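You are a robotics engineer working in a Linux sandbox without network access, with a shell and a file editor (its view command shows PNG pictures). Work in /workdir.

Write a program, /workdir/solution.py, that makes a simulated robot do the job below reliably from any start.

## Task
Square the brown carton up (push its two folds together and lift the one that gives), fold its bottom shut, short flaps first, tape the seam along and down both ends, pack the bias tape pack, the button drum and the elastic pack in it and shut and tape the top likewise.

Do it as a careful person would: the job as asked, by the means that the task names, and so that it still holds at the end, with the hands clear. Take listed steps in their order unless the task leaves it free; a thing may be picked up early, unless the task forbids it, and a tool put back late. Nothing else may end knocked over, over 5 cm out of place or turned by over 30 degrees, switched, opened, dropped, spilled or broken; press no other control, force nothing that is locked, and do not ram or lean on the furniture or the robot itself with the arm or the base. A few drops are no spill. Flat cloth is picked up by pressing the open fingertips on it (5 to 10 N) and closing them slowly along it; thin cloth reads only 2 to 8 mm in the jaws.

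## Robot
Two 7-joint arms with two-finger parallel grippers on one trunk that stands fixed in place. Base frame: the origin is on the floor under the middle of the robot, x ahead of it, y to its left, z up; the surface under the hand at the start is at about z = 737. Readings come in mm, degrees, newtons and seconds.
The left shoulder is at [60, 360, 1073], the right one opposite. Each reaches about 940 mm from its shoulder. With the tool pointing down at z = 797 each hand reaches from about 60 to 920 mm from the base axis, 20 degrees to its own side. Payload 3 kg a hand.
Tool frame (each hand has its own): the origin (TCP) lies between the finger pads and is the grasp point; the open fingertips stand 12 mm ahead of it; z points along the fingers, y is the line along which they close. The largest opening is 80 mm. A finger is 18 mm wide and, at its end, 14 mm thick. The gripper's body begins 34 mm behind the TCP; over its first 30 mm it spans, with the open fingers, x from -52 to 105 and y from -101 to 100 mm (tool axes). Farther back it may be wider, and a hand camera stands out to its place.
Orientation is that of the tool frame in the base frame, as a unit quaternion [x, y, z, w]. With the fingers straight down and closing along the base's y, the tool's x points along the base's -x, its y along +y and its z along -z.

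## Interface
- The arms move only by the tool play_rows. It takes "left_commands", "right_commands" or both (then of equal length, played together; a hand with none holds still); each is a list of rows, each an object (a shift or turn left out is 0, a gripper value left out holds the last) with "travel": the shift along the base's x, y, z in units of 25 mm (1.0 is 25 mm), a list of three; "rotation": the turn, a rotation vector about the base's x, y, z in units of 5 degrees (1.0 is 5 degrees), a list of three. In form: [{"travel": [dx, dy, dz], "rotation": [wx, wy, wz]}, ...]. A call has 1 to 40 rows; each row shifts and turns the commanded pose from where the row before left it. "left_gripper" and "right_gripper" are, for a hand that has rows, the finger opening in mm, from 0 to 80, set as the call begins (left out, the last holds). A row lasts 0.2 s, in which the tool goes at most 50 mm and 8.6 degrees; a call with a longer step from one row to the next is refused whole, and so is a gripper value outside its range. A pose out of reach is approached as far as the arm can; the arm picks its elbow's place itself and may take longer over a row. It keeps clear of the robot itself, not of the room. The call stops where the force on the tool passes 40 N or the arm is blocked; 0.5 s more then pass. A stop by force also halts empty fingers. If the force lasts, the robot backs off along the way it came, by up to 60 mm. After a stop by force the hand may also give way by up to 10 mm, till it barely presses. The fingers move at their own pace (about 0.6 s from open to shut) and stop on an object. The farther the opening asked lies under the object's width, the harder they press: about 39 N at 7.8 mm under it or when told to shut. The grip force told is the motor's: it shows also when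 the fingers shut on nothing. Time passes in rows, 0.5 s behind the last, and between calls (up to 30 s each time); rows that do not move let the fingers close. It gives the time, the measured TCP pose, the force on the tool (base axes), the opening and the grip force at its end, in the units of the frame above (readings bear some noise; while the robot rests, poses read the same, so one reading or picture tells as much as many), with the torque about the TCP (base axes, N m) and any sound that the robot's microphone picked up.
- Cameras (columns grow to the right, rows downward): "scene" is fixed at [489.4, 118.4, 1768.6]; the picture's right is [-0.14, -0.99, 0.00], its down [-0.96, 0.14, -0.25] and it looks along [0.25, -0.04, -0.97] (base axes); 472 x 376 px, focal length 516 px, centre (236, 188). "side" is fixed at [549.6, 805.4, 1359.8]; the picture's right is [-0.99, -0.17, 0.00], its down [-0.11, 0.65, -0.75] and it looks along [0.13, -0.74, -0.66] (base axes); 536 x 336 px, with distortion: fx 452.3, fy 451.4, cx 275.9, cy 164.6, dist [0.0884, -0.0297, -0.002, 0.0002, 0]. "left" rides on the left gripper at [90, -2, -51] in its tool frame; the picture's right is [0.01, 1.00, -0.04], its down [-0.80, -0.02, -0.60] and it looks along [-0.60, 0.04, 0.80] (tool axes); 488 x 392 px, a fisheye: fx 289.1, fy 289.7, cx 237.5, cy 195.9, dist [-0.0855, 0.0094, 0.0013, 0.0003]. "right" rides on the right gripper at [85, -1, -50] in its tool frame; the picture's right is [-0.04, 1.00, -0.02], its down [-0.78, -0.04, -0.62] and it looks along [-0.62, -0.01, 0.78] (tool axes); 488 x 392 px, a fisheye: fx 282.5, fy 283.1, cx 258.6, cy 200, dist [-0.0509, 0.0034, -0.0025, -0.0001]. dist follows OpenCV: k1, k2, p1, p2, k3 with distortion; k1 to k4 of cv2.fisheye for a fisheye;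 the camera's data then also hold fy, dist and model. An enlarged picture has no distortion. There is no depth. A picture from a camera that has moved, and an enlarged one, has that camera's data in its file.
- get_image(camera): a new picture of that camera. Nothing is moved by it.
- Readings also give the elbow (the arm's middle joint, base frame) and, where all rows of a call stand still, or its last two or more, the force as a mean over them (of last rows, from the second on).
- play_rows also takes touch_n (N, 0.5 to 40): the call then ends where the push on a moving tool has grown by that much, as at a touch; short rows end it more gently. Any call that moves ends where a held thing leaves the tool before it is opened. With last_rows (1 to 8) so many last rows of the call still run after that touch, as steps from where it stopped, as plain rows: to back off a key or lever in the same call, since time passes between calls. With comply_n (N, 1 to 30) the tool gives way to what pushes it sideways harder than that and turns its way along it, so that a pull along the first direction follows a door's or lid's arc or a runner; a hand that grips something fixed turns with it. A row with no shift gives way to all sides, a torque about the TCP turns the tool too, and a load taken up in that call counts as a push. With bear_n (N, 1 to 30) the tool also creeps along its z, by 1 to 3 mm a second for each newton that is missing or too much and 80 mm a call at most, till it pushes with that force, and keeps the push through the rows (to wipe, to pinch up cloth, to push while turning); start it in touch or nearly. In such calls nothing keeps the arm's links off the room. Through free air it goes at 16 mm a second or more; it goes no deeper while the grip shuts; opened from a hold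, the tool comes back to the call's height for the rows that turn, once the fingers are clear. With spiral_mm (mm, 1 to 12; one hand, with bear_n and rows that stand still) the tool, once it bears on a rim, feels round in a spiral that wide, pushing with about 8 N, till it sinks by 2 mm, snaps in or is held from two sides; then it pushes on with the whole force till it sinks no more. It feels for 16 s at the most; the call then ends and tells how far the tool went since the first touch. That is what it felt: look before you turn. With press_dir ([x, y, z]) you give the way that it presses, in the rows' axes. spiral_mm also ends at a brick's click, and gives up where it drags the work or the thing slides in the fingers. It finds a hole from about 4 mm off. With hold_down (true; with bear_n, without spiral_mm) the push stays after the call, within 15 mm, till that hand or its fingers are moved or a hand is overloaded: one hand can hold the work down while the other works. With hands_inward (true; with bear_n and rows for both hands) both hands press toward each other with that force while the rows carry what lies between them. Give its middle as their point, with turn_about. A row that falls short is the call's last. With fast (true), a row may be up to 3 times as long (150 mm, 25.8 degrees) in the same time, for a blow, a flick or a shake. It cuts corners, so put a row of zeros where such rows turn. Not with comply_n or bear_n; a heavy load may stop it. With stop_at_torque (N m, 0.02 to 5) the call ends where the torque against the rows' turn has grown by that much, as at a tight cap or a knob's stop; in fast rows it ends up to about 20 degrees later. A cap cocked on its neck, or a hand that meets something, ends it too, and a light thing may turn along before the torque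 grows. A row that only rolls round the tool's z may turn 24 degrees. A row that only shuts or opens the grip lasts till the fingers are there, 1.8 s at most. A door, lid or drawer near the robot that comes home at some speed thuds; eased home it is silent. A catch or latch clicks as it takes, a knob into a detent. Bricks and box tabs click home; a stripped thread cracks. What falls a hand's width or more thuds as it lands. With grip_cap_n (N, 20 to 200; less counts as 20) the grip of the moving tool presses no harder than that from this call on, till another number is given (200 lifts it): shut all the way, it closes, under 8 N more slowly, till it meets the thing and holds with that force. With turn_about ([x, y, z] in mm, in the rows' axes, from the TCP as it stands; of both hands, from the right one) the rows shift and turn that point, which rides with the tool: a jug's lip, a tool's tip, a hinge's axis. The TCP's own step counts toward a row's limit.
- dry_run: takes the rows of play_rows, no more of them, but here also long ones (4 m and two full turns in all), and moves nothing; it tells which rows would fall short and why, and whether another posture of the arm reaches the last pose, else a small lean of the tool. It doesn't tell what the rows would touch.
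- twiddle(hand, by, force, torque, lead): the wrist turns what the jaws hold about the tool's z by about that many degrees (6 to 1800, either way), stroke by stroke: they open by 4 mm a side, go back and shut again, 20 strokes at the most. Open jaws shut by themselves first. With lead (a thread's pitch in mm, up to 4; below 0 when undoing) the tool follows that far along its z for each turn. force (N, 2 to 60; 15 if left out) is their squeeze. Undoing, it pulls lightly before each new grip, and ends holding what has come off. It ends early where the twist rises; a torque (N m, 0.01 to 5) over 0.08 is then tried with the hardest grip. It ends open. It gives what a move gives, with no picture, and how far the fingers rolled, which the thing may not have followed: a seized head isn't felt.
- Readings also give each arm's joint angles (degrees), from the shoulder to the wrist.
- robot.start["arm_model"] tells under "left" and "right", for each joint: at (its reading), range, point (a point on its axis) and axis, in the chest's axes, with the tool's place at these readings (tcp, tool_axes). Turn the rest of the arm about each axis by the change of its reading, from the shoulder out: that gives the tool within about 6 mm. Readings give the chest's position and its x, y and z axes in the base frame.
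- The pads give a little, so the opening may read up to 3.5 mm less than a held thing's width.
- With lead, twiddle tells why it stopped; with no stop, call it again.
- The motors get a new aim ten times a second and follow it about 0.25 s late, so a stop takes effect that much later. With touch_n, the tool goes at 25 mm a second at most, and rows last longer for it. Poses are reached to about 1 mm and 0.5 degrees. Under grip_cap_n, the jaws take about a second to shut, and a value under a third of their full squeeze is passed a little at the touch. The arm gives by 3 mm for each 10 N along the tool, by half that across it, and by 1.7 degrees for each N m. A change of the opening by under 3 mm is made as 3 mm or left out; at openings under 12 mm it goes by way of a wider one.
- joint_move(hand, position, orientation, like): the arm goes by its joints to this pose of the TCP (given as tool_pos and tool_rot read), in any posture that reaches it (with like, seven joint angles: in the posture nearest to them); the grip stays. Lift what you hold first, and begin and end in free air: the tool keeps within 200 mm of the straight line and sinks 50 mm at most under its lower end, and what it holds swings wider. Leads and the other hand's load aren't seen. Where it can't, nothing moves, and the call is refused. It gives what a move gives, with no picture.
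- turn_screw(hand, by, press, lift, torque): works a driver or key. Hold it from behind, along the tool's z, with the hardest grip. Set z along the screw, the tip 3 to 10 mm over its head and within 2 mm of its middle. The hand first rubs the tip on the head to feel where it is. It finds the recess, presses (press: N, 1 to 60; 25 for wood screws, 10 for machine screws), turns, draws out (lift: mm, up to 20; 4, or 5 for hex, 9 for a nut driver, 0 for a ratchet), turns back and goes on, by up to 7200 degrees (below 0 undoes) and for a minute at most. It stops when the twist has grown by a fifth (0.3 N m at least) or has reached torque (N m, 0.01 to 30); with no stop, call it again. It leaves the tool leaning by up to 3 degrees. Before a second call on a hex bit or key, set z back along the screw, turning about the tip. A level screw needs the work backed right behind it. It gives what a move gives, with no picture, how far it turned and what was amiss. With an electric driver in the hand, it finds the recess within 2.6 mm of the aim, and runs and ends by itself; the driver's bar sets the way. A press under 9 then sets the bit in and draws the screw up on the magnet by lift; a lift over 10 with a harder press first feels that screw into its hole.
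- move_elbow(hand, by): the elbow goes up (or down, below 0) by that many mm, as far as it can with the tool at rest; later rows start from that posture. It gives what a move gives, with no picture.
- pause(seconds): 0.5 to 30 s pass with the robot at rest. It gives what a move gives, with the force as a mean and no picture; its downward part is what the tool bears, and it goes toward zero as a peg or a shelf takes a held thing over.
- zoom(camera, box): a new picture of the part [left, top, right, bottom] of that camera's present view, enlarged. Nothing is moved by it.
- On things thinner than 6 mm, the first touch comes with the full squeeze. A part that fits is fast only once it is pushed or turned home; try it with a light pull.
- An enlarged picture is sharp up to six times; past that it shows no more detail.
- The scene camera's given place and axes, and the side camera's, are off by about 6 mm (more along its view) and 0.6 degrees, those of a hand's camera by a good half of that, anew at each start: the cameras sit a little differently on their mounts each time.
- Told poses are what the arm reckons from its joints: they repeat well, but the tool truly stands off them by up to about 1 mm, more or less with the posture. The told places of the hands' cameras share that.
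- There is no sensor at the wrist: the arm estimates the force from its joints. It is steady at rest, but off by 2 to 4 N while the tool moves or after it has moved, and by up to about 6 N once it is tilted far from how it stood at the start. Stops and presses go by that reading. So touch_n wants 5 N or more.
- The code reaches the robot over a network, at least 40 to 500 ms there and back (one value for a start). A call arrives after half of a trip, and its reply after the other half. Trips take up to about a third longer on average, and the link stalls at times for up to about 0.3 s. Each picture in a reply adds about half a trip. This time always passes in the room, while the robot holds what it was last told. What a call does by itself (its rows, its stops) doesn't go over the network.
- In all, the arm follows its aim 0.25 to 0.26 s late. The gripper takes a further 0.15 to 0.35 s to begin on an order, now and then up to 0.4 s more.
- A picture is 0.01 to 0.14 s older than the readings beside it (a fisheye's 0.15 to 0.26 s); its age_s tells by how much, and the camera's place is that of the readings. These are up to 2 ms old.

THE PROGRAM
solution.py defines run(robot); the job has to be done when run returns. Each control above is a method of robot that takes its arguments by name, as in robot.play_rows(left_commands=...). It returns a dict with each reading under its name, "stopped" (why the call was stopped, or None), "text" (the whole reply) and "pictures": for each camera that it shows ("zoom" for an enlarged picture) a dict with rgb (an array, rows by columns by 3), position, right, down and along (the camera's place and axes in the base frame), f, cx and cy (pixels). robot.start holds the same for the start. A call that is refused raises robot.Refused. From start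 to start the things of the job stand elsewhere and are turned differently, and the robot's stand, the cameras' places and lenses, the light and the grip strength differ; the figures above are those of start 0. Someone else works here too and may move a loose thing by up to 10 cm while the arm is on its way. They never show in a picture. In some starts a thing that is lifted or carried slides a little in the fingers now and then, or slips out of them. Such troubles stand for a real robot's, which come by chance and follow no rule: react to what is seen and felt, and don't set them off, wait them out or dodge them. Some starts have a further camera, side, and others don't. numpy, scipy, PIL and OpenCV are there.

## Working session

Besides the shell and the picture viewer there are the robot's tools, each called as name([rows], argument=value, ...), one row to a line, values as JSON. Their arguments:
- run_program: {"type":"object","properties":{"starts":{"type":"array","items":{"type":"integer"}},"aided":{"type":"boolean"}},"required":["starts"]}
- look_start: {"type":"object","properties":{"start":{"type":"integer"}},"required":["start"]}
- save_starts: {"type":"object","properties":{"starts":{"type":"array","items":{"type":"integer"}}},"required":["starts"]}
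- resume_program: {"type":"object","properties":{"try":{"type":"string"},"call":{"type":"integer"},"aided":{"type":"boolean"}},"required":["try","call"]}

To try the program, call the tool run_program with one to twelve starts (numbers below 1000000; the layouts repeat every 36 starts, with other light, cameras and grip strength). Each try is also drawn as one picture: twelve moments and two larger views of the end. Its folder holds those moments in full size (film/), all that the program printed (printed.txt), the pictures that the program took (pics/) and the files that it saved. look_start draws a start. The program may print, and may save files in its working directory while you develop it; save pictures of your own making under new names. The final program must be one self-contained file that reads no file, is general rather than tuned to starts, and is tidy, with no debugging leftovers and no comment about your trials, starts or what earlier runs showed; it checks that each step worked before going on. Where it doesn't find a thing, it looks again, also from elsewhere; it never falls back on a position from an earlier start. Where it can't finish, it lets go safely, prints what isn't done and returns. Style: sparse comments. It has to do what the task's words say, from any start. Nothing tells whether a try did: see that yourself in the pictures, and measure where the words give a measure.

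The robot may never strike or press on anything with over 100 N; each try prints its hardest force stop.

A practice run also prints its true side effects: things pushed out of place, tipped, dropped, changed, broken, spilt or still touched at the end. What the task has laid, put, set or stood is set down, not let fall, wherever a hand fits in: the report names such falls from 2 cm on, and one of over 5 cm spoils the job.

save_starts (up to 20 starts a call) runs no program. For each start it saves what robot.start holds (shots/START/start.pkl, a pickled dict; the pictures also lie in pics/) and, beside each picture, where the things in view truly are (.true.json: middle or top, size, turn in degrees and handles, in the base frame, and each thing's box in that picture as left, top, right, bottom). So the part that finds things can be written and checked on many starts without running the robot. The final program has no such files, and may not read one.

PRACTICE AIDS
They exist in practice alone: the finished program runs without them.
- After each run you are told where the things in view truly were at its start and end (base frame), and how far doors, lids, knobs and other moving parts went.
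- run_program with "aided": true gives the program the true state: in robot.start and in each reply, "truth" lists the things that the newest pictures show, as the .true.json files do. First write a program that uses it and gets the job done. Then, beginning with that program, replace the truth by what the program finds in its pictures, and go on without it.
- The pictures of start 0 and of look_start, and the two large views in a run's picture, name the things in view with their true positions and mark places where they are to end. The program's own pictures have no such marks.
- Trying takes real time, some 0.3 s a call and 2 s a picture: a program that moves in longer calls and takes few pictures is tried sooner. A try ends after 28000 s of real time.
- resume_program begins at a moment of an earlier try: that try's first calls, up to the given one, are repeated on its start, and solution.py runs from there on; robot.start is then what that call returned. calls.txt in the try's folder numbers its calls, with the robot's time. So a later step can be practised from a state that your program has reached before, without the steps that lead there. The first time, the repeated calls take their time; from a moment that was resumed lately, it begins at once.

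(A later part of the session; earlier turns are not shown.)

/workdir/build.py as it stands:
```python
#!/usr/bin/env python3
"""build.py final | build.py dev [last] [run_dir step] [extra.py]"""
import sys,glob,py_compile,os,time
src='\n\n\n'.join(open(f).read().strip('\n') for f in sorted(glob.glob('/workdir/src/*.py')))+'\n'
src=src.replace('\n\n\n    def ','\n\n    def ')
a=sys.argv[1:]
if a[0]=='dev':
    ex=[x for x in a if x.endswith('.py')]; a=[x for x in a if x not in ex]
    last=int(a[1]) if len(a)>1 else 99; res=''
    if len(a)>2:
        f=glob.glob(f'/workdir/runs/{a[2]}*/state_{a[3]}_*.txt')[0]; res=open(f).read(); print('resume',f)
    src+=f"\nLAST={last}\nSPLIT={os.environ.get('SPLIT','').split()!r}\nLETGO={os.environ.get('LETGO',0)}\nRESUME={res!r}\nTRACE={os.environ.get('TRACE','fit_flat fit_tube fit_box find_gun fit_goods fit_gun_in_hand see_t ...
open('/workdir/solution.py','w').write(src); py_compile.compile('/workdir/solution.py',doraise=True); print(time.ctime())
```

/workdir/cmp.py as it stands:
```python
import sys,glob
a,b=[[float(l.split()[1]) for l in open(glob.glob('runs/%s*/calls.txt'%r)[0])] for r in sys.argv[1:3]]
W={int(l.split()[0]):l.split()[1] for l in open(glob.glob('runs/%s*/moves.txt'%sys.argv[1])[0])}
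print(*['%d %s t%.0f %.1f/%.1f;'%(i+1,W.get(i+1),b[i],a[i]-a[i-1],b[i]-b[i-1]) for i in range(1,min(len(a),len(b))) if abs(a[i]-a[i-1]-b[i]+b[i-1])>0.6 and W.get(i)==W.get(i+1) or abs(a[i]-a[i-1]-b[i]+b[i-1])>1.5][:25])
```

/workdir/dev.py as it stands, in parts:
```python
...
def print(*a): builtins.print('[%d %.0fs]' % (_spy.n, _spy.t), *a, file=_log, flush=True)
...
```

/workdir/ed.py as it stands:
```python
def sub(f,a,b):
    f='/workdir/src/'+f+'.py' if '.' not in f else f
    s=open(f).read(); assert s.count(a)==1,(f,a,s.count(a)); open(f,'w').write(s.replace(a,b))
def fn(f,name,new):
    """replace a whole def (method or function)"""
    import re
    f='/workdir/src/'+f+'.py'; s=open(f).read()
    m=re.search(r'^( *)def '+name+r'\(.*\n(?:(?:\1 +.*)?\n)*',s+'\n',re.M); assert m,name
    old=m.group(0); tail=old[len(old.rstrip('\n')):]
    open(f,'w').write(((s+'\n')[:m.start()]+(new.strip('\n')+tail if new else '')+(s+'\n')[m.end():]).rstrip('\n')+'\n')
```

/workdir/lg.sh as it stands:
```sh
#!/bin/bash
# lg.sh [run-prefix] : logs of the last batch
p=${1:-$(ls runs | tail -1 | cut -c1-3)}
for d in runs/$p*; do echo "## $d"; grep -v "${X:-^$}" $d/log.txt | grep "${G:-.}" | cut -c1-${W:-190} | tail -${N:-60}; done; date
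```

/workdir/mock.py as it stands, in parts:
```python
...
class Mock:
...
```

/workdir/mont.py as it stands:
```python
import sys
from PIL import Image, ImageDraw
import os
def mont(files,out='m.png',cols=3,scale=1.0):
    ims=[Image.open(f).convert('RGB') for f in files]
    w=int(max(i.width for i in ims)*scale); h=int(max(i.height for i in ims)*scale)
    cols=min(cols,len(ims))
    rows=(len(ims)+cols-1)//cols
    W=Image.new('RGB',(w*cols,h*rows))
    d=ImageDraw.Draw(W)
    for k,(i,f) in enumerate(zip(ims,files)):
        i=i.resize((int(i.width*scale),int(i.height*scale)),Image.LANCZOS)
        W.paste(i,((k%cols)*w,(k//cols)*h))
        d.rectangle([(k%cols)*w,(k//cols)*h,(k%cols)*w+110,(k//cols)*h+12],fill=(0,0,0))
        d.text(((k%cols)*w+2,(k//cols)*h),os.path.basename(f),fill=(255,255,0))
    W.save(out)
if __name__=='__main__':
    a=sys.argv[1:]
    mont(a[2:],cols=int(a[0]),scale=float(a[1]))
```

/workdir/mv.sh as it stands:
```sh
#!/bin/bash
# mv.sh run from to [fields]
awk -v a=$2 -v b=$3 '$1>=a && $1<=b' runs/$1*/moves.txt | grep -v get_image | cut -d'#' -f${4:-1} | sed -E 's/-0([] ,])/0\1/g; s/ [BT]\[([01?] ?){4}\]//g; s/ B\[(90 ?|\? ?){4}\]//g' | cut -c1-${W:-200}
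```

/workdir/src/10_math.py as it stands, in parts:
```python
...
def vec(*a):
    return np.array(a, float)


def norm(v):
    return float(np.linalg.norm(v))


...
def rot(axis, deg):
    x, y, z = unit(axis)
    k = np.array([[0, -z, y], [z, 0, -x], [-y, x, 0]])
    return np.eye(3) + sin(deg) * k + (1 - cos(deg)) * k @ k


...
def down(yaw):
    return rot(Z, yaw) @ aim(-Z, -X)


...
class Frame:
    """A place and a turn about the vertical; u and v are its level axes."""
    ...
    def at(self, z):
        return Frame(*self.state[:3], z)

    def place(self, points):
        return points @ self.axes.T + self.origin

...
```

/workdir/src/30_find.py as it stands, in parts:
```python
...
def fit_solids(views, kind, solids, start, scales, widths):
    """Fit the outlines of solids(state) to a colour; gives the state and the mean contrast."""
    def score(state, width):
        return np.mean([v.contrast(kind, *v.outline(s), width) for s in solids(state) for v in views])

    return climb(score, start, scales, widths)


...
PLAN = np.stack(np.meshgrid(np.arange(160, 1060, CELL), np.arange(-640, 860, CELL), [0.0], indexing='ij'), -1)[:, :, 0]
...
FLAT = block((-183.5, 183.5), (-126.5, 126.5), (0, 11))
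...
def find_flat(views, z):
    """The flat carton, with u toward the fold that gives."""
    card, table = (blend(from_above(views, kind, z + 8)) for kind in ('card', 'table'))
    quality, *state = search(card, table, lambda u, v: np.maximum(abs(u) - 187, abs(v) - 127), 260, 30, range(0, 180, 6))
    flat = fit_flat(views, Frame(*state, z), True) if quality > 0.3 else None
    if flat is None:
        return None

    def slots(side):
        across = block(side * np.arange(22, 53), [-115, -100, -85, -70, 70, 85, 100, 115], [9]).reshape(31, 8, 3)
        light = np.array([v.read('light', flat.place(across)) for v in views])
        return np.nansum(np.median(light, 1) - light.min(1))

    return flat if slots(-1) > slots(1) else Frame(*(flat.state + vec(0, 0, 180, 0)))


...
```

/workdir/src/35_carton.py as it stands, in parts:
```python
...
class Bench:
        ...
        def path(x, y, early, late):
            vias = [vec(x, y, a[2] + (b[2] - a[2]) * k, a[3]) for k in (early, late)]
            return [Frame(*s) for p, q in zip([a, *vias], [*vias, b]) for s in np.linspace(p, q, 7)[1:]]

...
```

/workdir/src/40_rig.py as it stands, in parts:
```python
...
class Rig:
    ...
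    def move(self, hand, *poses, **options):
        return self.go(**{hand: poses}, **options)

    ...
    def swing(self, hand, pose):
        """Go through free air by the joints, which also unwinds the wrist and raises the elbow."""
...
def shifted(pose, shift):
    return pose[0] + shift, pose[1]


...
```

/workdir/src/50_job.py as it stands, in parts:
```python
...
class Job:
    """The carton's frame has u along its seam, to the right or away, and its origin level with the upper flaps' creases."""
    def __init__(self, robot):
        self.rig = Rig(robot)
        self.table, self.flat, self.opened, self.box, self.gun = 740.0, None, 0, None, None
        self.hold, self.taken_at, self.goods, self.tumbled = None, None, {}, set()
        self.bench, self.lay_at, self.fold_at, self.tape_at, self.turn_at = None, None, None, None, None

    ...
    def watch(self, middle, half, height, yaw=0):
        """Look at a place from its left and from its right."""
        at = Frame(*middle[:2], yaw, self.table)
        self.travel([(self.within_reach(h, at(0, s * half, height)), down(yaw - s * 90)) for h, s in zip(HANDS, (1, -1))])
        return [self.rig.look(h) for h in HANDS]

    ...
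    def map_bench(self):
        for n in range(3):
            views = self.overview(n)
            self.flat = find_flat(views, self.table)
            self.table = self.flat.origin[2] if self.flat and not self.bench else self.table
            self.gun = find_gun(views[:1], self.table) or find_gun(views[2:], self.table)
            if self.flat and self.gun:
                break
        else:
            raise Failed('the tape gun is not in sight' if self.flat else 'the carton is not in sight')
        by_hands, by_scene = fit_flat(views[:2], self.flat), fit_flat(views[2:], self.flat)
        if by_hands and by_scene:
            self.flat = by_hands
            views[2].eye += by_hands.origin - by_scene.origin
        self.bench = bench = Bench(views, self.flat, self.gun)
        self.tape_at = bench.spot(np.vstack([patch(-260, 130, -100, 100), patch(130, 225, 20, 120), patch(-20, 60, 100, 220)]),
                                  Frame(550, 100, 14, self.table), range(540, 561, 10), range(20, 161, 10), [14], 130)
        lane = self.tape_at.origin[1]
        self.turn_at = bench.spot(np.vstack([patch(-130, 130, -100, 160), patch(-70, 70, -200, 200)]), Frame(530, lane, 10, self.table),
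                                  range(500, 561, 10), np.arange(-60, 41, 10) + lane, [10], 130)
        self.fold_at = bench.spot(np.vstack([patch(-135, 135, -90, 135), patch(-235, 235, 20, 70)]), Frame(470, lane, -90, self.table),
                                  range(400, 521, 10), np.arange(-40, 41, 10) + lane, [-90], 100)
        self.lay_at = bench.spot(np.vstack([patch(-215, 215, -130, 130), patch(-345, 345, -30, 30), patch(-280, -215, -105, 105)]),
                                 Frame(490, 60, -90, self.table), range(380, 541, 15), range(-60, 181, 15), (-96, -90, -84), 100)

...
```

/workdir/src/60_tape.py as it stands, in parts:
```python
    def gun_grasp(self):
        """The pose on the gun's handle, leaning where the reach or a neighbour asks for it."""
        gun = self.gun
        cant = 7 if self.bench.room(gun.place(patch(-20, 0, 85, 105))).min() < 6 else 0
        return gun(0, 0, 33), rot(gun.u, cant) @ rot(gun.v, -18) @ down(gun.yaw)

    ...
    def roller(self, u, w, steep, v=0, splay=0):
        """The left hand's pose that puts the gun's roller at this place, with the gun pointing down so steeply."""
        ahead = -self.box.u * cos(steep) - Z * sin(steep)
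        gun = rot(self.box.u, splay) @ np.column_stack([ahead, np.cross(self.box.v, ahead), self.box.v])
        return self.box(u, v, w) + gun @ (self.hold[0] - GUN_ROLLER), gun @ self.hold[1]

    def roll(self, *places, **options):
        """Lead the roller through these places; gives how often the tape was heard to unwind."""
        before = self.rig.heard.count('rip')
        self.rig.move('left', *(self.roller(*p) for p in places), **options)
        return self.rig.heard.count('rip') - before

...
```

run_program(starts=[49,41], aided=true)

```text
start 49: the program ran to its end; ended at 331 s after 136 calls; force stops 0; side effects: none; picture: runs/076_start49/film.png
truly, at the start (base frame, mm): bias tape pack middle [785.0, -204.0, 771.0], turned -92.0 degrees; brown carton inside top [625.0, 226.0, 823.0], turned -147.0 degrees; button drum middle [714.0, -266.0, 772.0], turned -79.0 degrees; elastic pack middle [693.0, -161.0, 770.0], turned 103.0 degrees; brown carton back bottom flap middle [476.0, 181.0, 756.0], turned to 0.0 degrees (shut 90.0, open 0.0); brown carton front bottom flap middle [601.0, 263.0, 747.0], turned to 0.0 degrees (shut 90.0, open 0.0); brown carton left bottom flap middle [633.0, 279.0, 753.0], turned to 0.0 degrees (shut 90.0, open 0.0); brown carton back wall middle [524.0, 107.0, 756.0], turned to 178.0 degrees (shut 90.0, open 0.0); brown carton left wall middle [679.0, 208.0, 753.0], turned to 2.0 degrees (shut 90.0, open 0.0); brown carton right bottom flap middle [448.0, 159.0, 749.0], turned to -0.0 degrees (shut 90.0, open 0.0); brown carton right wall middle [495.0, 88.0, 749.0], turned to 2.0 degrees (shut 90.0, open 0.0); brown carton right top flap middle [541.0, 17.0, 749.0], turned to -0.0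 degrees (shut 90.0, open 0.0); brown carton back top flap middle [573.0, 32.0, 756.0], turned to 0.0 degrees (shut 90.0, open 0.0); brown carton left top flap middle [726.0, 137.0, 753.0], turned to 0.0 degrees (shut 90.0, open 0.0); brown carton front top flap middle [698.0, 114.0, 747.0], turned to 0.0 degrees (shut 90.0, open 0.0); order board middle [748.0, -200.0, 750.0], turned 17.0 degrees
truly, at the end (base frame, mm): brown carton middle [421.0, -35.0, 871.0], turned 17.0 degrees; bias tape pack middle [785.0, -204.0, 771.0], turned -92.0 degrees; brown carton inside top [398.0, 38.0, 916.0], turned 17.0 degrees; button drum middle [714.0, -266.0, 772.0], turned -79.0 degrees; elastic pack middle [693.0, -161.0, 770.0], turned 103.0 degrees; brown carton front bottom flap middle [410.0, 1.0, 922.0], turned to 90.3 degrees (shut 90.0, open 0.0); brown carton right bottom flap middle [472.0, 62.0, 918.0], turned to 89.9 degrees (shut 90.0, open 0.0); brown carton left bottom flap middle [331.0, 16.0, 918.0], turned to 89.9 degrees (shut 90.0, open 0.0); brown carton back bottom flap middle [393.0, 77.0, 922.0], turned to 90.2 degrees (shut 90.0, open 0.0); brown carton right wall middle [509.0, 71.0, 871.0], turned to 87.4 degrees (shut 90.0, open 0.0); brown carton front top flap middle [420.0, -35.0, 783.0], turned to 0.6 degrees (shut 90.0, open 0.0); brown carton left wall middle [294.0, 7.0, 871.0], turned to 87.4 degrees (shut 90.0, open 0.0); brown carton back wall middle [382.0, 114.0, 871.0], turned to 92.6 degrees (shut 90.0, open 0.0); brown carton right top flap middle [509.0, 71.0, 787.0], turned to -0.1 degrees (shut 90.0, open 0.0); brown carton left top flap middle [294.0, 7.0, 787.0], turned to 0.0 degrees (shut 90.0, open 0.0); red tape gun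 middle [414.0, 190.0, 774.0], turned 2.0 degrees
truly, parts that move: brown carton back bottom flap turns from 90 (shut) to 0 (open) degrees: 0 at the start, 0 to 90.3 on the way, 90.2 at the end; brown carton front bottom flap turns from 90 (shut) to 0 (open) degrees: 0 at the start, -0.4 to 90.3 on the way, 90.3 at the end; brown carton left bottom flap turns from 90 (shut) to 0 (open) degrees: 0 at the start, 0 to 99.3 on the way, 89.9 at the end; brown carton back wall turns from 90 (shut) to 0 (open) degrees: 178 at the start, 88.8 to 178 on the way, 92.6 at the end; brown carton left wall turns from 90 (shut) to 0 (open) degrees: 2 at the start, 2 to 91.2 on the way, 87.4 at the end; brown carton right bottom flap turns from 90 (shut) to 0 (open) degrees: -0 at the start, -0 to 90.8 on the way, 89.9 at the end; brown carton right wall turns from 90 (shut) to 0 (open) degrees: 2 at the start, 2 to 91.2 on the way, 87.4 at the end; brown carton right top flap turns from 90 (shut) to 0 (open) degrees: -0 at the start, -0.1 to -0 on the way, -0.1 at the end

start 41: the program ran to its end; ended at 57 s after 49 calls; force stops 0; side effects: none; picture: runs/076_start41/film.png
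truly, at the start (base frame, mm): brown carton middle [665.0, 221.0, 743.0], turned -74.0 degrees; bias tape pack middle [756.0, -217.0, 767.0], turned -15.0 degrees; brown carton inside top [622.0, 208.0, 819.0], turned -74.0 degrees; button drum middle [733.0, -135.0, 766.0], turned -81.0 degrees; elastic pack middle [833.0, -148.0, 766.0], turned 102.0 degrees; brown carton left bottom flap middle [574.0, 231.0, 749.0], turned to 0.0 degrees (shut 90.0, open 0.0); brown carton front bottom flap middle [580.0, 196.0, 743.0], turned to 0.0 degrees (shut 90.0, open 0.0); brown carton left wall middle [655.0, 254.0, 749.0], turned to 2.0 degrees (shut 90.0, open 0.0); order board middle [777.0, -177.0, 746.0], turned -89.0 degrees; brown carton right bottom flap middle [634.0, 19.0, 745.0], turned to -0.0 degrees (shut 90.0, open 0.0); brown carton back bottom flap middle [621.0, 52.0, 752.0], turned to 0.0 degrees (shut 90.0, open 0.0); brown carton left top flap middle [737.0, 278.0, 749.0], turned to 0.0 degrees (shut 90.0, open 0.0)
truly, at the end (base frame, mm): brown carton middle [665.0, 221.0, 743.0], turned -74.0 degrees; bias tape pack middle [756.0, -217.0, 767.0], turned -15.0 degrees; brown carton inside top [622.0, 208.0, 819.0], turned -74.0 degrees; button drum middle [733.0, -135.0, 766.0], turned -81.0 degrees; elastic pack middle [833.0, -148.0, 766.0], turned 102.0 degrees
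truly, parts that move: brown carton left bottom flap turns from 90 (shut) to 0 (open) degrees: 0 at the start, 0 to 0 on the way, 0 at the end; brown carton front bottom flap turns from 90 (shut) to 0 (open) degrees: 0 at the start, 0 to 0 on the way, 0 at the end; brown carton left wall turns from 90 (shut) to 0 (open) degrees: 2 at the start, 2 to 2 on the way, 2 at the end; brown carton right bottom flap turns from 90 (shut) to 0 (open) degrees: -0 at the start, -0 to -0 on the way, -0 at the end; brown carton back bottom flap turns from 90 (shut) to 0 (open) degrees: 0 at the start, 0 to 0 on the way, 0 at the end; brown carton left top flap turns from 90 (shut) to 0 (open) degrees: 0 at the start, 0 to 0 on the way, 0 at the end; brown carton back wall turns from 90 (shut) to 0 (open) degrees: 178 at the start, 178 to 178 on the way, 178 at the end; brown carton front top flap turns from 90 (shut) to 0 (open) degrees: 0 at the start, 0 to 0 on the way, 0 at the end
```

```bash
cd /workdir && cat > sm.sh <<'E'
G='FAILED\|top [0-9]\|heard\|>>\|stopped\|END\|REFUSED\|again' W=${W:-230} ./lg.sh $1 | sed -E 's/\(the readings are from after the stop\); the commanded pose is now the measured one//'
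E
chmod +x sm.sh; ./sm.sh
```

```text
## runs/076_start41
[46 54s] FAILED 1 slide the carton into reach Failed('the flat carton is not in sight') W? B[? ? ? ?] T[? ? ? ?] flat 686,149,743 y-74 t0 see_flat:669 < slide:679
## runs/076_start49
[112 275s] top 16 2.6836328022538964 8.100000000000001
[130 322s] heard 13 1
[133 330s] >> roll heard: thud | stopped in row 18 (left hand): the held thing left the tool
[133 330s] FAILED 6 tape the bottom Slipped('stopped in row 18 (left hand): the held thing left the tool; the commanded pose is now the measured one') W87 B[90 90 90 90] T[0 -0 0 ?] box 402,49,871 y21 t90 after_stop:501 < go:488 <
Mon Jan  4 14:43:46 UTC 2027
```

```bash
cd /workdir && grep -l "left the tool" runs/*/moves.txt; grep -B2 "left the tool" runs/056*/moves.txt | cut -d'#' -f1,4 | sed -E 's/ [BT]\[[^]]*\]//g; s/ R [-0-9,]+ F[-0-9,]+ w[0-9]+//'; ./mv.sh 076_start49 126 134 1,2,4 | sed -E 's/ [BT]\[[^]]*\]//g; s/ R [-0-9,]+ F[-0-9,]+ w[0-9]+//'; head -12 runs/076_start41/log.txt | cut -c1-150| sed -E 's/ [BT]\[[^]]*\]//g'; ls runs/076_start41/pics/*.png | head -12 | tail -3; python3 mont.py 3 1 runs/076_start41/pics/01[3-6]_*.png $(ls runs/076_start49/pics/*scene.png | tail -1)
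```

```text
runs/035_start37/moves.txt
runs/036_start37/moves.txt
runs/042_start37/moves.txt
runs/047_start37/moves.txt
runs/048_start50/moves.txt
runs/049_start37/moves.txt
runs/052_start37/moves.txt
runs/052_start39/moves.txt
runs/052_start49/moves.txt
runs/056_start37/moves.txt
runs/066_start37/moves.txt
runs/076_start49/moves.txt
117  L 740,94,1036 F0,-1,-5 w22 W88 box 532,54,873 y10 t90  # c-31,17,12 h60,0,-11 piv14 pry10 M-6,49,-2
118  L 739,94,1036 F0,-1,-5 w22 W88 box 532,54,873 y10 t90  # c-31,17,12 h60,-0,-11 piv14 pry10 M-10,72,-6
119 roll L 440,270,1142 F0,0,0 w0 W88 box 534,37,873 y18 t90 heard: thud | stopped in row 15 (left hand): the held thing left the tool # 
126 roll L 659,147,1001 F6,2,-4 w22 W87 box 399,60,871 y20 t90 heard: rip # 39,35,-44,111,104,102,116 16,8,23,134,52,38,-112 # c-29,17,13 h62,2,-14 piv16 pry9 M60,24,52
127 roll L 659,146,984 F6,3,-3 w23 W87 box 399,60,871 y20 t90 heard: rip # 38,37,-42,111,104,102,114 16,8,23,134,52,38,-112 # c-28,16,13 h62,3,-14 piv17 pry8 M62,24,39
128 roll L 658,147,965 F5,3,-3 w23 W87 box 399,60,871 y20 t90 heard: rip # 38,40,-42,111,106,103,113 16,8,23,134,52,38,-112 # c-28,16,13 h62,3,-14 piv17 pry8 M80,17,48
129 roll L 678,151,959 F0,2,-2 w22 W87 box 399,60,871 y20 t90  # 35,43,-41,106,106,104,115 16,8,23,134,52,38,-112 # c-28,17,13 h61,0,-14 piv17 pry11 M50,6,-0
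130 roll L 611,131,1042 F0,3,-4 w22 W87 box 399,60,871 y20 t90 heard: snap # 63,11,-56,129,100,68,54 16,8,23,134,52,38,-112 # c-29,17,13 h61,0,-14 piv17 pry10 M30,-31,-8
131 tape L 611,130,1042 F-1,2,-4 w22 W87 box 399,60,871 y20 t90  # 63,11,-56,129,100,67,53 16,5,23,134,51,40,-109 # c-28,18,13 h62,0,-14 piv17 pry11 M34,-26,-9
132 tape L 611,130,1042 F0,2,-4 w22 W87 box 399,60,871 y20 t90  # 63,11,-56,129,101,68,53 6,-8,12,134,42,61,-114 # c-28,17,14 h62,0,-14 piv17 pry10 M31,-26,-3
133 roll L 472,336,1098 F0,-1,1 w0 W87 box 402,49,871 y21 t90 heard: thud | stopped in row 18 (left hand): the held thing left the tool # 27,-33,-33,148,22,55,79 6,-8,12,1
[10 7s]    fit_flat (694.4,168.4,105.9,721.3) ~ W? flat 686,149,743 y-74 t0
[10 7s]    find_gun (761.4,461.4,25.7,721.3) ~ tape 756,-217,767 y-15 t0 | button 733,-135,766 y-81 t0 | elastic 833,-148,766 y102 t0
[10 7s]    fit_flat None ~ W? flat 686,149,743 y-74 t0
[10 7s]    fit_flat (694.6,169.6,285.3,721.3) ~ W? flat 686,149,743 y-74 t0
[10 7s] done 0 find the carton and the tape gun W? flat 686,149,743 y-74 t0 (485.0,60.0,-90.0,721.3) (480.0,100.0,-90.0,721.3) (
[14 14s]    fit_flat None ~ W2 flat 686,149,743 y-74 t0
[19 19s]    fit_flat (694.2,169.2,106.0,721.0) ~ W? flat 686,149,743 y-74 t0
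[19 19s]    find_gun (761.5,461.2,25.8,721.3) ~ tape 756,-217,767 y-15 t0 | button 733,-135,766 y-81 t0 | elastic 833,-148,766 y102 t0
[19 19s]    fit_flat None ~ W? flat 686,149,743 y-74 t0
[19 19s]    fit_flat (694.6,169.7,285.3,721.0) ~ W? flat 686,149,743 y-74 t0
[23 27s]    fit_flat None ~ W2 flat 686,149,743 y-74 t0
[28 31s]    fit_flat (694.1,167.7,105.9,722.4) ~ W? flat 686,149,743 y-74 t0
runs/076_start41/pics/010_scene.png
runs/076_start41/pics/014_left.png
runs/076_start41/pics/015_right.png
```

View /workdir/m.png

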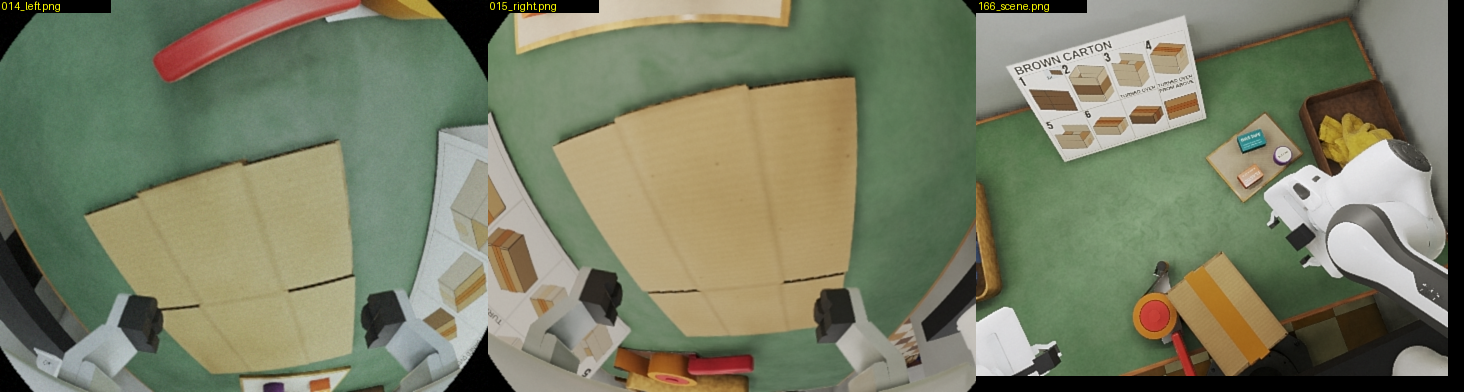

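```bash
cd /workdir && python3 - <<'E'
from ed import *
fn('30_find','fit_flat','''
def fit_flat(views, guess, free_height=False, widths=(24, 10, 5)):
    state, quality = fit_solids(views, 'card', lambda s: [Frame(*s).place(FLAT)], guess.state, (1, 1, 0.3, free_height), widths)
    return Frame(*state) if quality > 0.25 and abs(state[3] - guess.origin[2]) < 16 else None
''')
sub('30_find',"fit_flat(views, Frame(*state, z), True)","fit_flat(views, Frame(*state, z), widths=(30, 20))")
sub('50_job',"""            self.table = self.flat.origin[2] if self.flat and not self.bench else self.table
""","")
sub('50_job',"""        by_hands, by_scene = fit_flat(views[:2], self.flat), fit_flat(views[2:], self.flat)
        if by_hands and by_scene:
            self.flat = by_hands
            views[2].eye += by_hands.origin - by_scene.origin
""","""        close = fit_flat(self.watch(self.flat.origin, 170, 190), self.flat, True, (30, 20, 10, 5))
        by_scene = close and fit_flat(views[2:], self.flat.at(close.origin[2]))
        if by_scene and norm(close.origin - by_scene.origin) < 45:
            self.flat, self.table = close, close.origin[2]
            views[2].eye += close.origin - by_scene.origin
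""")
sub('50_job',"740.0, None, 0, None, None","737.0, None, 0, None, None")
E
cat > exp/g4.py <<'E'

def extra(job):
    rig=job.rig; job.box=Frame(396,58,15.5,917.7); job.hold = vec(12, 0, 33), rot(Y, -17) @ down(0)
    for p in ((240, 50, 90), (200, 50, 90, 200), *[(200+40*k,50+65*k,90+28*k,200+230*k,90*k) for k in (.15,.3,.45,.6,.8,1)]):
        job.roll(p,step=30,turn=6)
E
./build.py dev 6 076_start49 6 exp/g4.py
```

```text
resume /workdir/runs/076_start49/state_6_88.txt
Mon Jan  4 14:47:23 2027
```

resume_program(try="076_start49", call=132, aided=true)

```text
start 49: the program ran to its end; ended at 332 s after 3 calls; force stops 0; side effects: none; picture: runs/077_start49/film.png
truly, at the start (base frame, mm): bias tape pack middle [785.0, -204.0, 771.0], turned -92.0 degrees; brown carton inside top [625.0, 226.0, 823.0], turned -147.0 degrees; button drum middle [714.0, -266.0, 772.0], turned -79.0 degrees; elastic pack middle [693.0, -161.0, 770.0], turned 103.0 degrees; brown carton back bottom flap middle [476.0, 181.0, 756.0], turned to 0.0 degrees (shut 90.0, open 0.0); brown carton front bottom flap middle [601.0, 263.0, 747.0], turned to 0.0 degrees (shut 90.0, open 0.0); brown carton left bottom flap middle [633.0, 279.0, 753.0], turned to 0.0 degrees (shut 90.0, open 0.0); brown carton back wall middle [524.0, 107.0, 756.0], turned to 178.0 degrees (shut 90.0, open 0.0); brown carton left wall middle [679.0, 208.0, 753.0], turned to 2.0 degrees (shut 90.0, open 0.0); brown carton right bottom flap middle [448.0, 159.0, 749.0], turned to -0.0 degrees (shut 90.0, open 0.0); brown carton right wall middle [495.0, 88.0, 749.0], turned to 2.0 degrees (shut 90.0, open 0.0); brown carton right top flap middle [541.0, 17.0, 749.0], turned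 to -0.0 degrees (shut 90.0, open 0.0); brown carton back top flap middle [573.0, 32.0, 756.0], turned to 0.0 degrees (shut 90.0, open 0.0); brown carton left top flap middle [726.0, 137.0, 753.0], turned to 0.0 degrees (shut 90.0, open 0.0); brown carton front top flap middle [698.0, 114.0, 747.0], turned to 0.0 degrees (shut 90.0, open 0.0); order board middle [748.0, -200.0, 750.0], turned 17.0 degrees
truly, at the end (base frame, mm): brown carton middle [422.0, -13.0, 871.0], turned 20.0 degrees; bias tape pack middle [785.0, -204.0, 771.0], turned -92.0 degrees; brown carton inside top [396.0, 59.0, 916.0], turned 20.0 degrees; button drum middle [714.0, -266.0, 772.0], turned -79.0 degrees; elastic pack middle [693.0, -161.0, 770.0], turned 103.0 degrees; brown carton front bottom flap middle [409.0, 23.0, 922.0], turned to 90.3 degrees (shut 90.0, open 0.0); brown carton right bottom flap middle [468.0, 87.0, 918.0], turned to 89.9 degrees (shut 90.0, open 0.0); brown carton left bottom flap middle [331.0, 34.0, 918.0], turned to 89.9 degrees (shut 90.0, open 0.0); brown carton back bottom flap middle [389.0, 98.0, 922.0], turned to 90.2 degrees (shut 90.0, open 0.0); brown carton right wall middle [505.0, 98.0, 871.0], turned to 87.4 degrees (shut 90.0, open 0.0); brown carton front top flap middle [422.0, -13.0, 783.0], turned to 0.3 degrees (shut 90.0, open 0.0); brown carton left wall middle [294.0, 22.0, 871.0], turned to 87.4 degrees (shut 90.0, open 0.0); brown carton back wall middle [376.0, 134.0, 871.0], turned to 92.6 degrees (shut 90.0, open 0.0); brown carton right top flap middle [505.0, 98.0, 787.0], turned to -0.1 degrees (shut 90.0, open 0.0); brown carton left top flap middle [294.0, 22.0, 787.0], turned to 0.0 degrees (shut 90.0, open 0.0); red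 tape gun middle [447.0, 311.0, 773.0], turned 33.0 degrees
truly, parts that move: brown carton back bottom flap turns from 90 (shut) to 0 (open) degrees: 0 at the start, 0 to 90.3 on the way, 90.2 at the end; brown carton front bottom flap turns from 90 (shut) to 0 (open) degrees: 0 at the start, -0.4 to 90.3 on the way, 90.3 at the end; brown carton left bottom flap turns from 90 (shut) to 0 (open) degrees: 0 at the start, 0 to 99.3 on the way, 89.9 at the end; brown carton back wall turns from 90 (shut) to 0 (open) degrees: 178 at the start, 88.8 to 178 on the way, 92.6 at the end; brown carton left wall turns from 90 (shut) to 0 (open) degrees: 2 at the start, 2 to 91.2 on the way, 87.4 at the end; brown carton right bottom flap turns from 90 (shut) to 0 (open) degrees: -0 at the start, -0 to 90.8 on the way, 89.9 at the end; brown carton right wall turns from 90 (shut) to 0 (open) degrees: 2 at the start, 2 to 91.2 on the way, 87.4 at the end; brown carton right top flap turns from 90 (shut) to 0 (open) degrees: -0 at the start, -0.1 to -0 on the way, -0.1 at the end
```

```bash
cd /workdir && ./mv.sh 077 0 999 1,2,4 | sed -E 's/ [BT]\[[^]]*\]//g; s/ R [-0-9,]+ F[-0-9,]+ w[0-9]+//'; python3 cmp.py 076_start49 077; tail -n 10 runs/077*/calls.txt | tr '\n' ';'
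```

```text
89 roll L 595,118,1138 F0,2,-4 w22 W87  # 66,-7,-52,129,88,53,59 6,-8,12,134,42,61,-114 # c-28,18,13 h61,0,-14 piv17 pry11 M19,-31,-3
90 roll L 503,300,1139 F0,0,-3 w22 W87  # 44,-35,-53,146,57,56,65 6,-8,12,134,42,61,-114 # c-28,18,13 h62,0,-15 piv17 pry11 M25,-42,6
91 roll L 498,293,1143 F-1,1,1 w0 W87 heard: thud | stopped in row 3 (left hand): the held thing left the tool # 37,-34,-41,146,46,52,73 6,-8,12,134,42,61,-114 # 
133 roll t327 4.2/1.6; 134 get_image t330 0.3/3.0; 135 get_image t332 0.4/1.6;
126 313.4 s play_rows;127 315.2 s play_rows;128 317.0 s play_rows;129 319.2 s play_rows;130 322.5 s play_rows;131 323.9 s play_rows;132 325.5 s play_rows;133 327.1 s play_rows;134 330.1 s play_rows;135 331.7 s play_rows;
```

```bash
cd /workdir && cat > vt/carry.py <<'E'
import sys; sys.path.insert(0,'/workdir')
from mock import *
import mock
def one(gun,tape,rim,uh,via):
    m=Mock(); j=Job(m); j.gun=Frame(*gun,740); j.box=Frame(*tape,15,740+rim); j.table=740
    j.bench=object.__new__(Bench); j.bench.gaps=np.full(PLAN.shape[:2],99.)
    j.hold=vec(12,0,33),rot(Y,-17)@down(0); m.where=lambda:'x'
    j.rig.swing('right',(vec(500,-400,1000),down(0)))
    home=shifted(j.gun_grasp(),Z*100); j.rig.swing('left',home)
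    hang=j.roller(uh,-55,90,225)
    j.rig.move('left',*via(j,home,hang),hang,step=25,turn=6); q1=m.q['left'].copy()
    j.roll((20,-55,90,109),(-40,45,90,125),(-160,45,88),(-142,-39,92),(-122,28,92),(105,12,90),(112,19,40),(138,-20,37),(0,-20,37),(0,0,20),(0,-40,20)); q2=m.q['left'].copy()
    j.roll((40,-50,45),(100,-50,85),(uh+10,-55,90,225))
    j.rig.move('left',*via(j,home,hang)[::-1],home,step=25,turn=6)
    print(gun,tape,rim,q1,q2,m.q['left'],{k[1]:v[0] for k,v in m.bad.items()})
for gun,tape in (((578,320,-20),(540,20)),((578,460,20),(550,100)),((850,420,0),(550,100)),((760,600,-15),(550,140))):
  for rim in (173,99): one(gun,tape,rim,90,lambda j,a,b:[])
E
python3 vt/carry.py; grep -n "def ik" -A16 kin.py
```

```text
(578, 320, -20) (540, 20) 173 [ -1.  -3.  -8. 143.  84.  72.  42.] [  0.  38.  12. 101.  87.  75. 113.] [  0.  12.   6. 144.  23.   7. -36.] {'left j7': 2}
(578, 320, -20) (540, 20) 99 [ -4.   8.  -4. 142.  87.  72.  32.] [ -1.  47.  13.  97.  87.  74. 108.] [  1.  12.   6. 144.  24.   7. -37.] {}
(578, 460, 20) (550, 100) 173 [-38.   2.  19. 137.  75.  80.  42.] [-26.  43.  34. 101.  70.  70. 116.] [-24.  14.  10. 142. -29.   8.  33.] {'left j7': 0}
(578, 460, 20) (550, 100) 99 [-42.  12.  23. 137.  75.  74.  34.] [-25.  52.  34.  98.  67.  67. 112.] [-24.  13.   9. 142. -29.   8.  33.] {'left j4': 8, 'left j7': 4}
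(850, 420, 0) (550, 100) 173 [-27.   2.   8. 137.  75.  80.  42.] [-21.  41.  28. 101.  74.  73. 115.] [-12.  50.   9.  79.  -9.  34.  -0.] {'left j7': 1}
(850, 420, 0) (550, 100) 99 [-30.  11.  11. 137.  76.  76.  33.] [-20.  50.  28.  97.  71.  71. 111.] [-12.  50.   9.  79.  -9.  34.  -0.] {'left j7': 6}
(760, 600, -15) (550, 140) 173 [-22.   4.  -3. 134.  72.  84.  42.] [-16.  39.  17. 100.  76.  81. 114.] [-25.  41.   6.  93.  12.  32. -46.] {'left j4': 6, 'left j7': 2}
(760, 600, -15) (550, 140) 99 [-23.  13.  -1. 134.  73.  81.  33.] [-15.  47.  16.  97.  75.  79. 109.] [-25.  41.   6.  93.  13.  32. -46.] {'left j4': 6, 'left j7': 7}
27:def ik(h,P,R,q,it=30):
28-    q=np.array(q,float); lo,hi=np.array(AM[h]['range']).T
29-    for _ in range(it):
30-        p,r,ax,pt=fk(h,q); e=np.r_[(P-p)/300,np.radians(rv(R@r.T))]
31-        J=np.vstack([np.cross(ax,p-pt).T/300,ax.T]); Ji=J.T@np.linalg.inv(J@J.T+1e-4*np.eye(6))
32-        g=np.radians(np.maximum(0,lo+20-q)-np.maximum(0,q-hi+20))*.2
33-        d=np.degrees(Ji@e+(np.eye(7)-Ji@J)@g); d*=min(1,15/max(abs(d).max(),1e-9)); q=np.clip(q+d,lo,hi)
34-        if np.linalg.norm(e)<1e-3 and abs(d).max()<.2: break
35-    p,r,_,_=fk(h,q)
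36-    return q,np.linalg.norm(P-p)+5*np.linalg.norm(rv(R@r.T))
37-def track(h,poses,q=None,show=True):
38-    q=np.array(AM[h]['at']) if q is None else q; lo,hi=np.array(AM[h]['range']).T; out=[]
39-    for P,R in poses:
40-        p,r,_,_=fk(h,q); w=rv(R@r.T); n=int(max(np.linalg.norm(P-p)/40,np.linalg.norm(w)/10))+1; worst=0
41-        for k in range(1,n+1):
42-            q,e=ik(h,p+(P-p)*k/n,Rot.from_rotvec(np.radians(w)*k/n).as_matrix()@r,q,8); worst=max(worst,e)
43-        m=np.minimum(q-lo,hi-q); out.append((worst,m.min()))
--
64:def ikp(h,P,R,q7=0,q3=0):
65-    q=V(10,20,q3,110,0,60,q7); lo,hi=np.array(AM[h]['range']).T
66-    for _ in range(80):
67-        p,r,ax,pt=fk(h,q); e=np.r_[(P-p)/300,np.radians(rv(R@r.T))]
68-        J=np.vstack([np.cross(ax,p-pt).T/300,ax.T]); Ji=J.T@np.linalg.inv(J@J.T+1e-4*np.eye(6))
69-        g=np.zeros(7); g[2]-=np.radians(q[2]-q3)*.5
70-        d=np.degrees(Ji@e+(np.eye(7)-Ji@J)@g); d*=min(1,15/max(abs(d).max(),1e-9)); q=np.clip(q+d,lo,hi)
71-        if abs(d).max()<.05: break
72-    p,r,_,_=fk(h,q)
73-    return q,np.linalg.norm(P-p)+5*np.linalg.norm(rv(R@r.T)),np.minimum(q-lo,hi-q).min()
```

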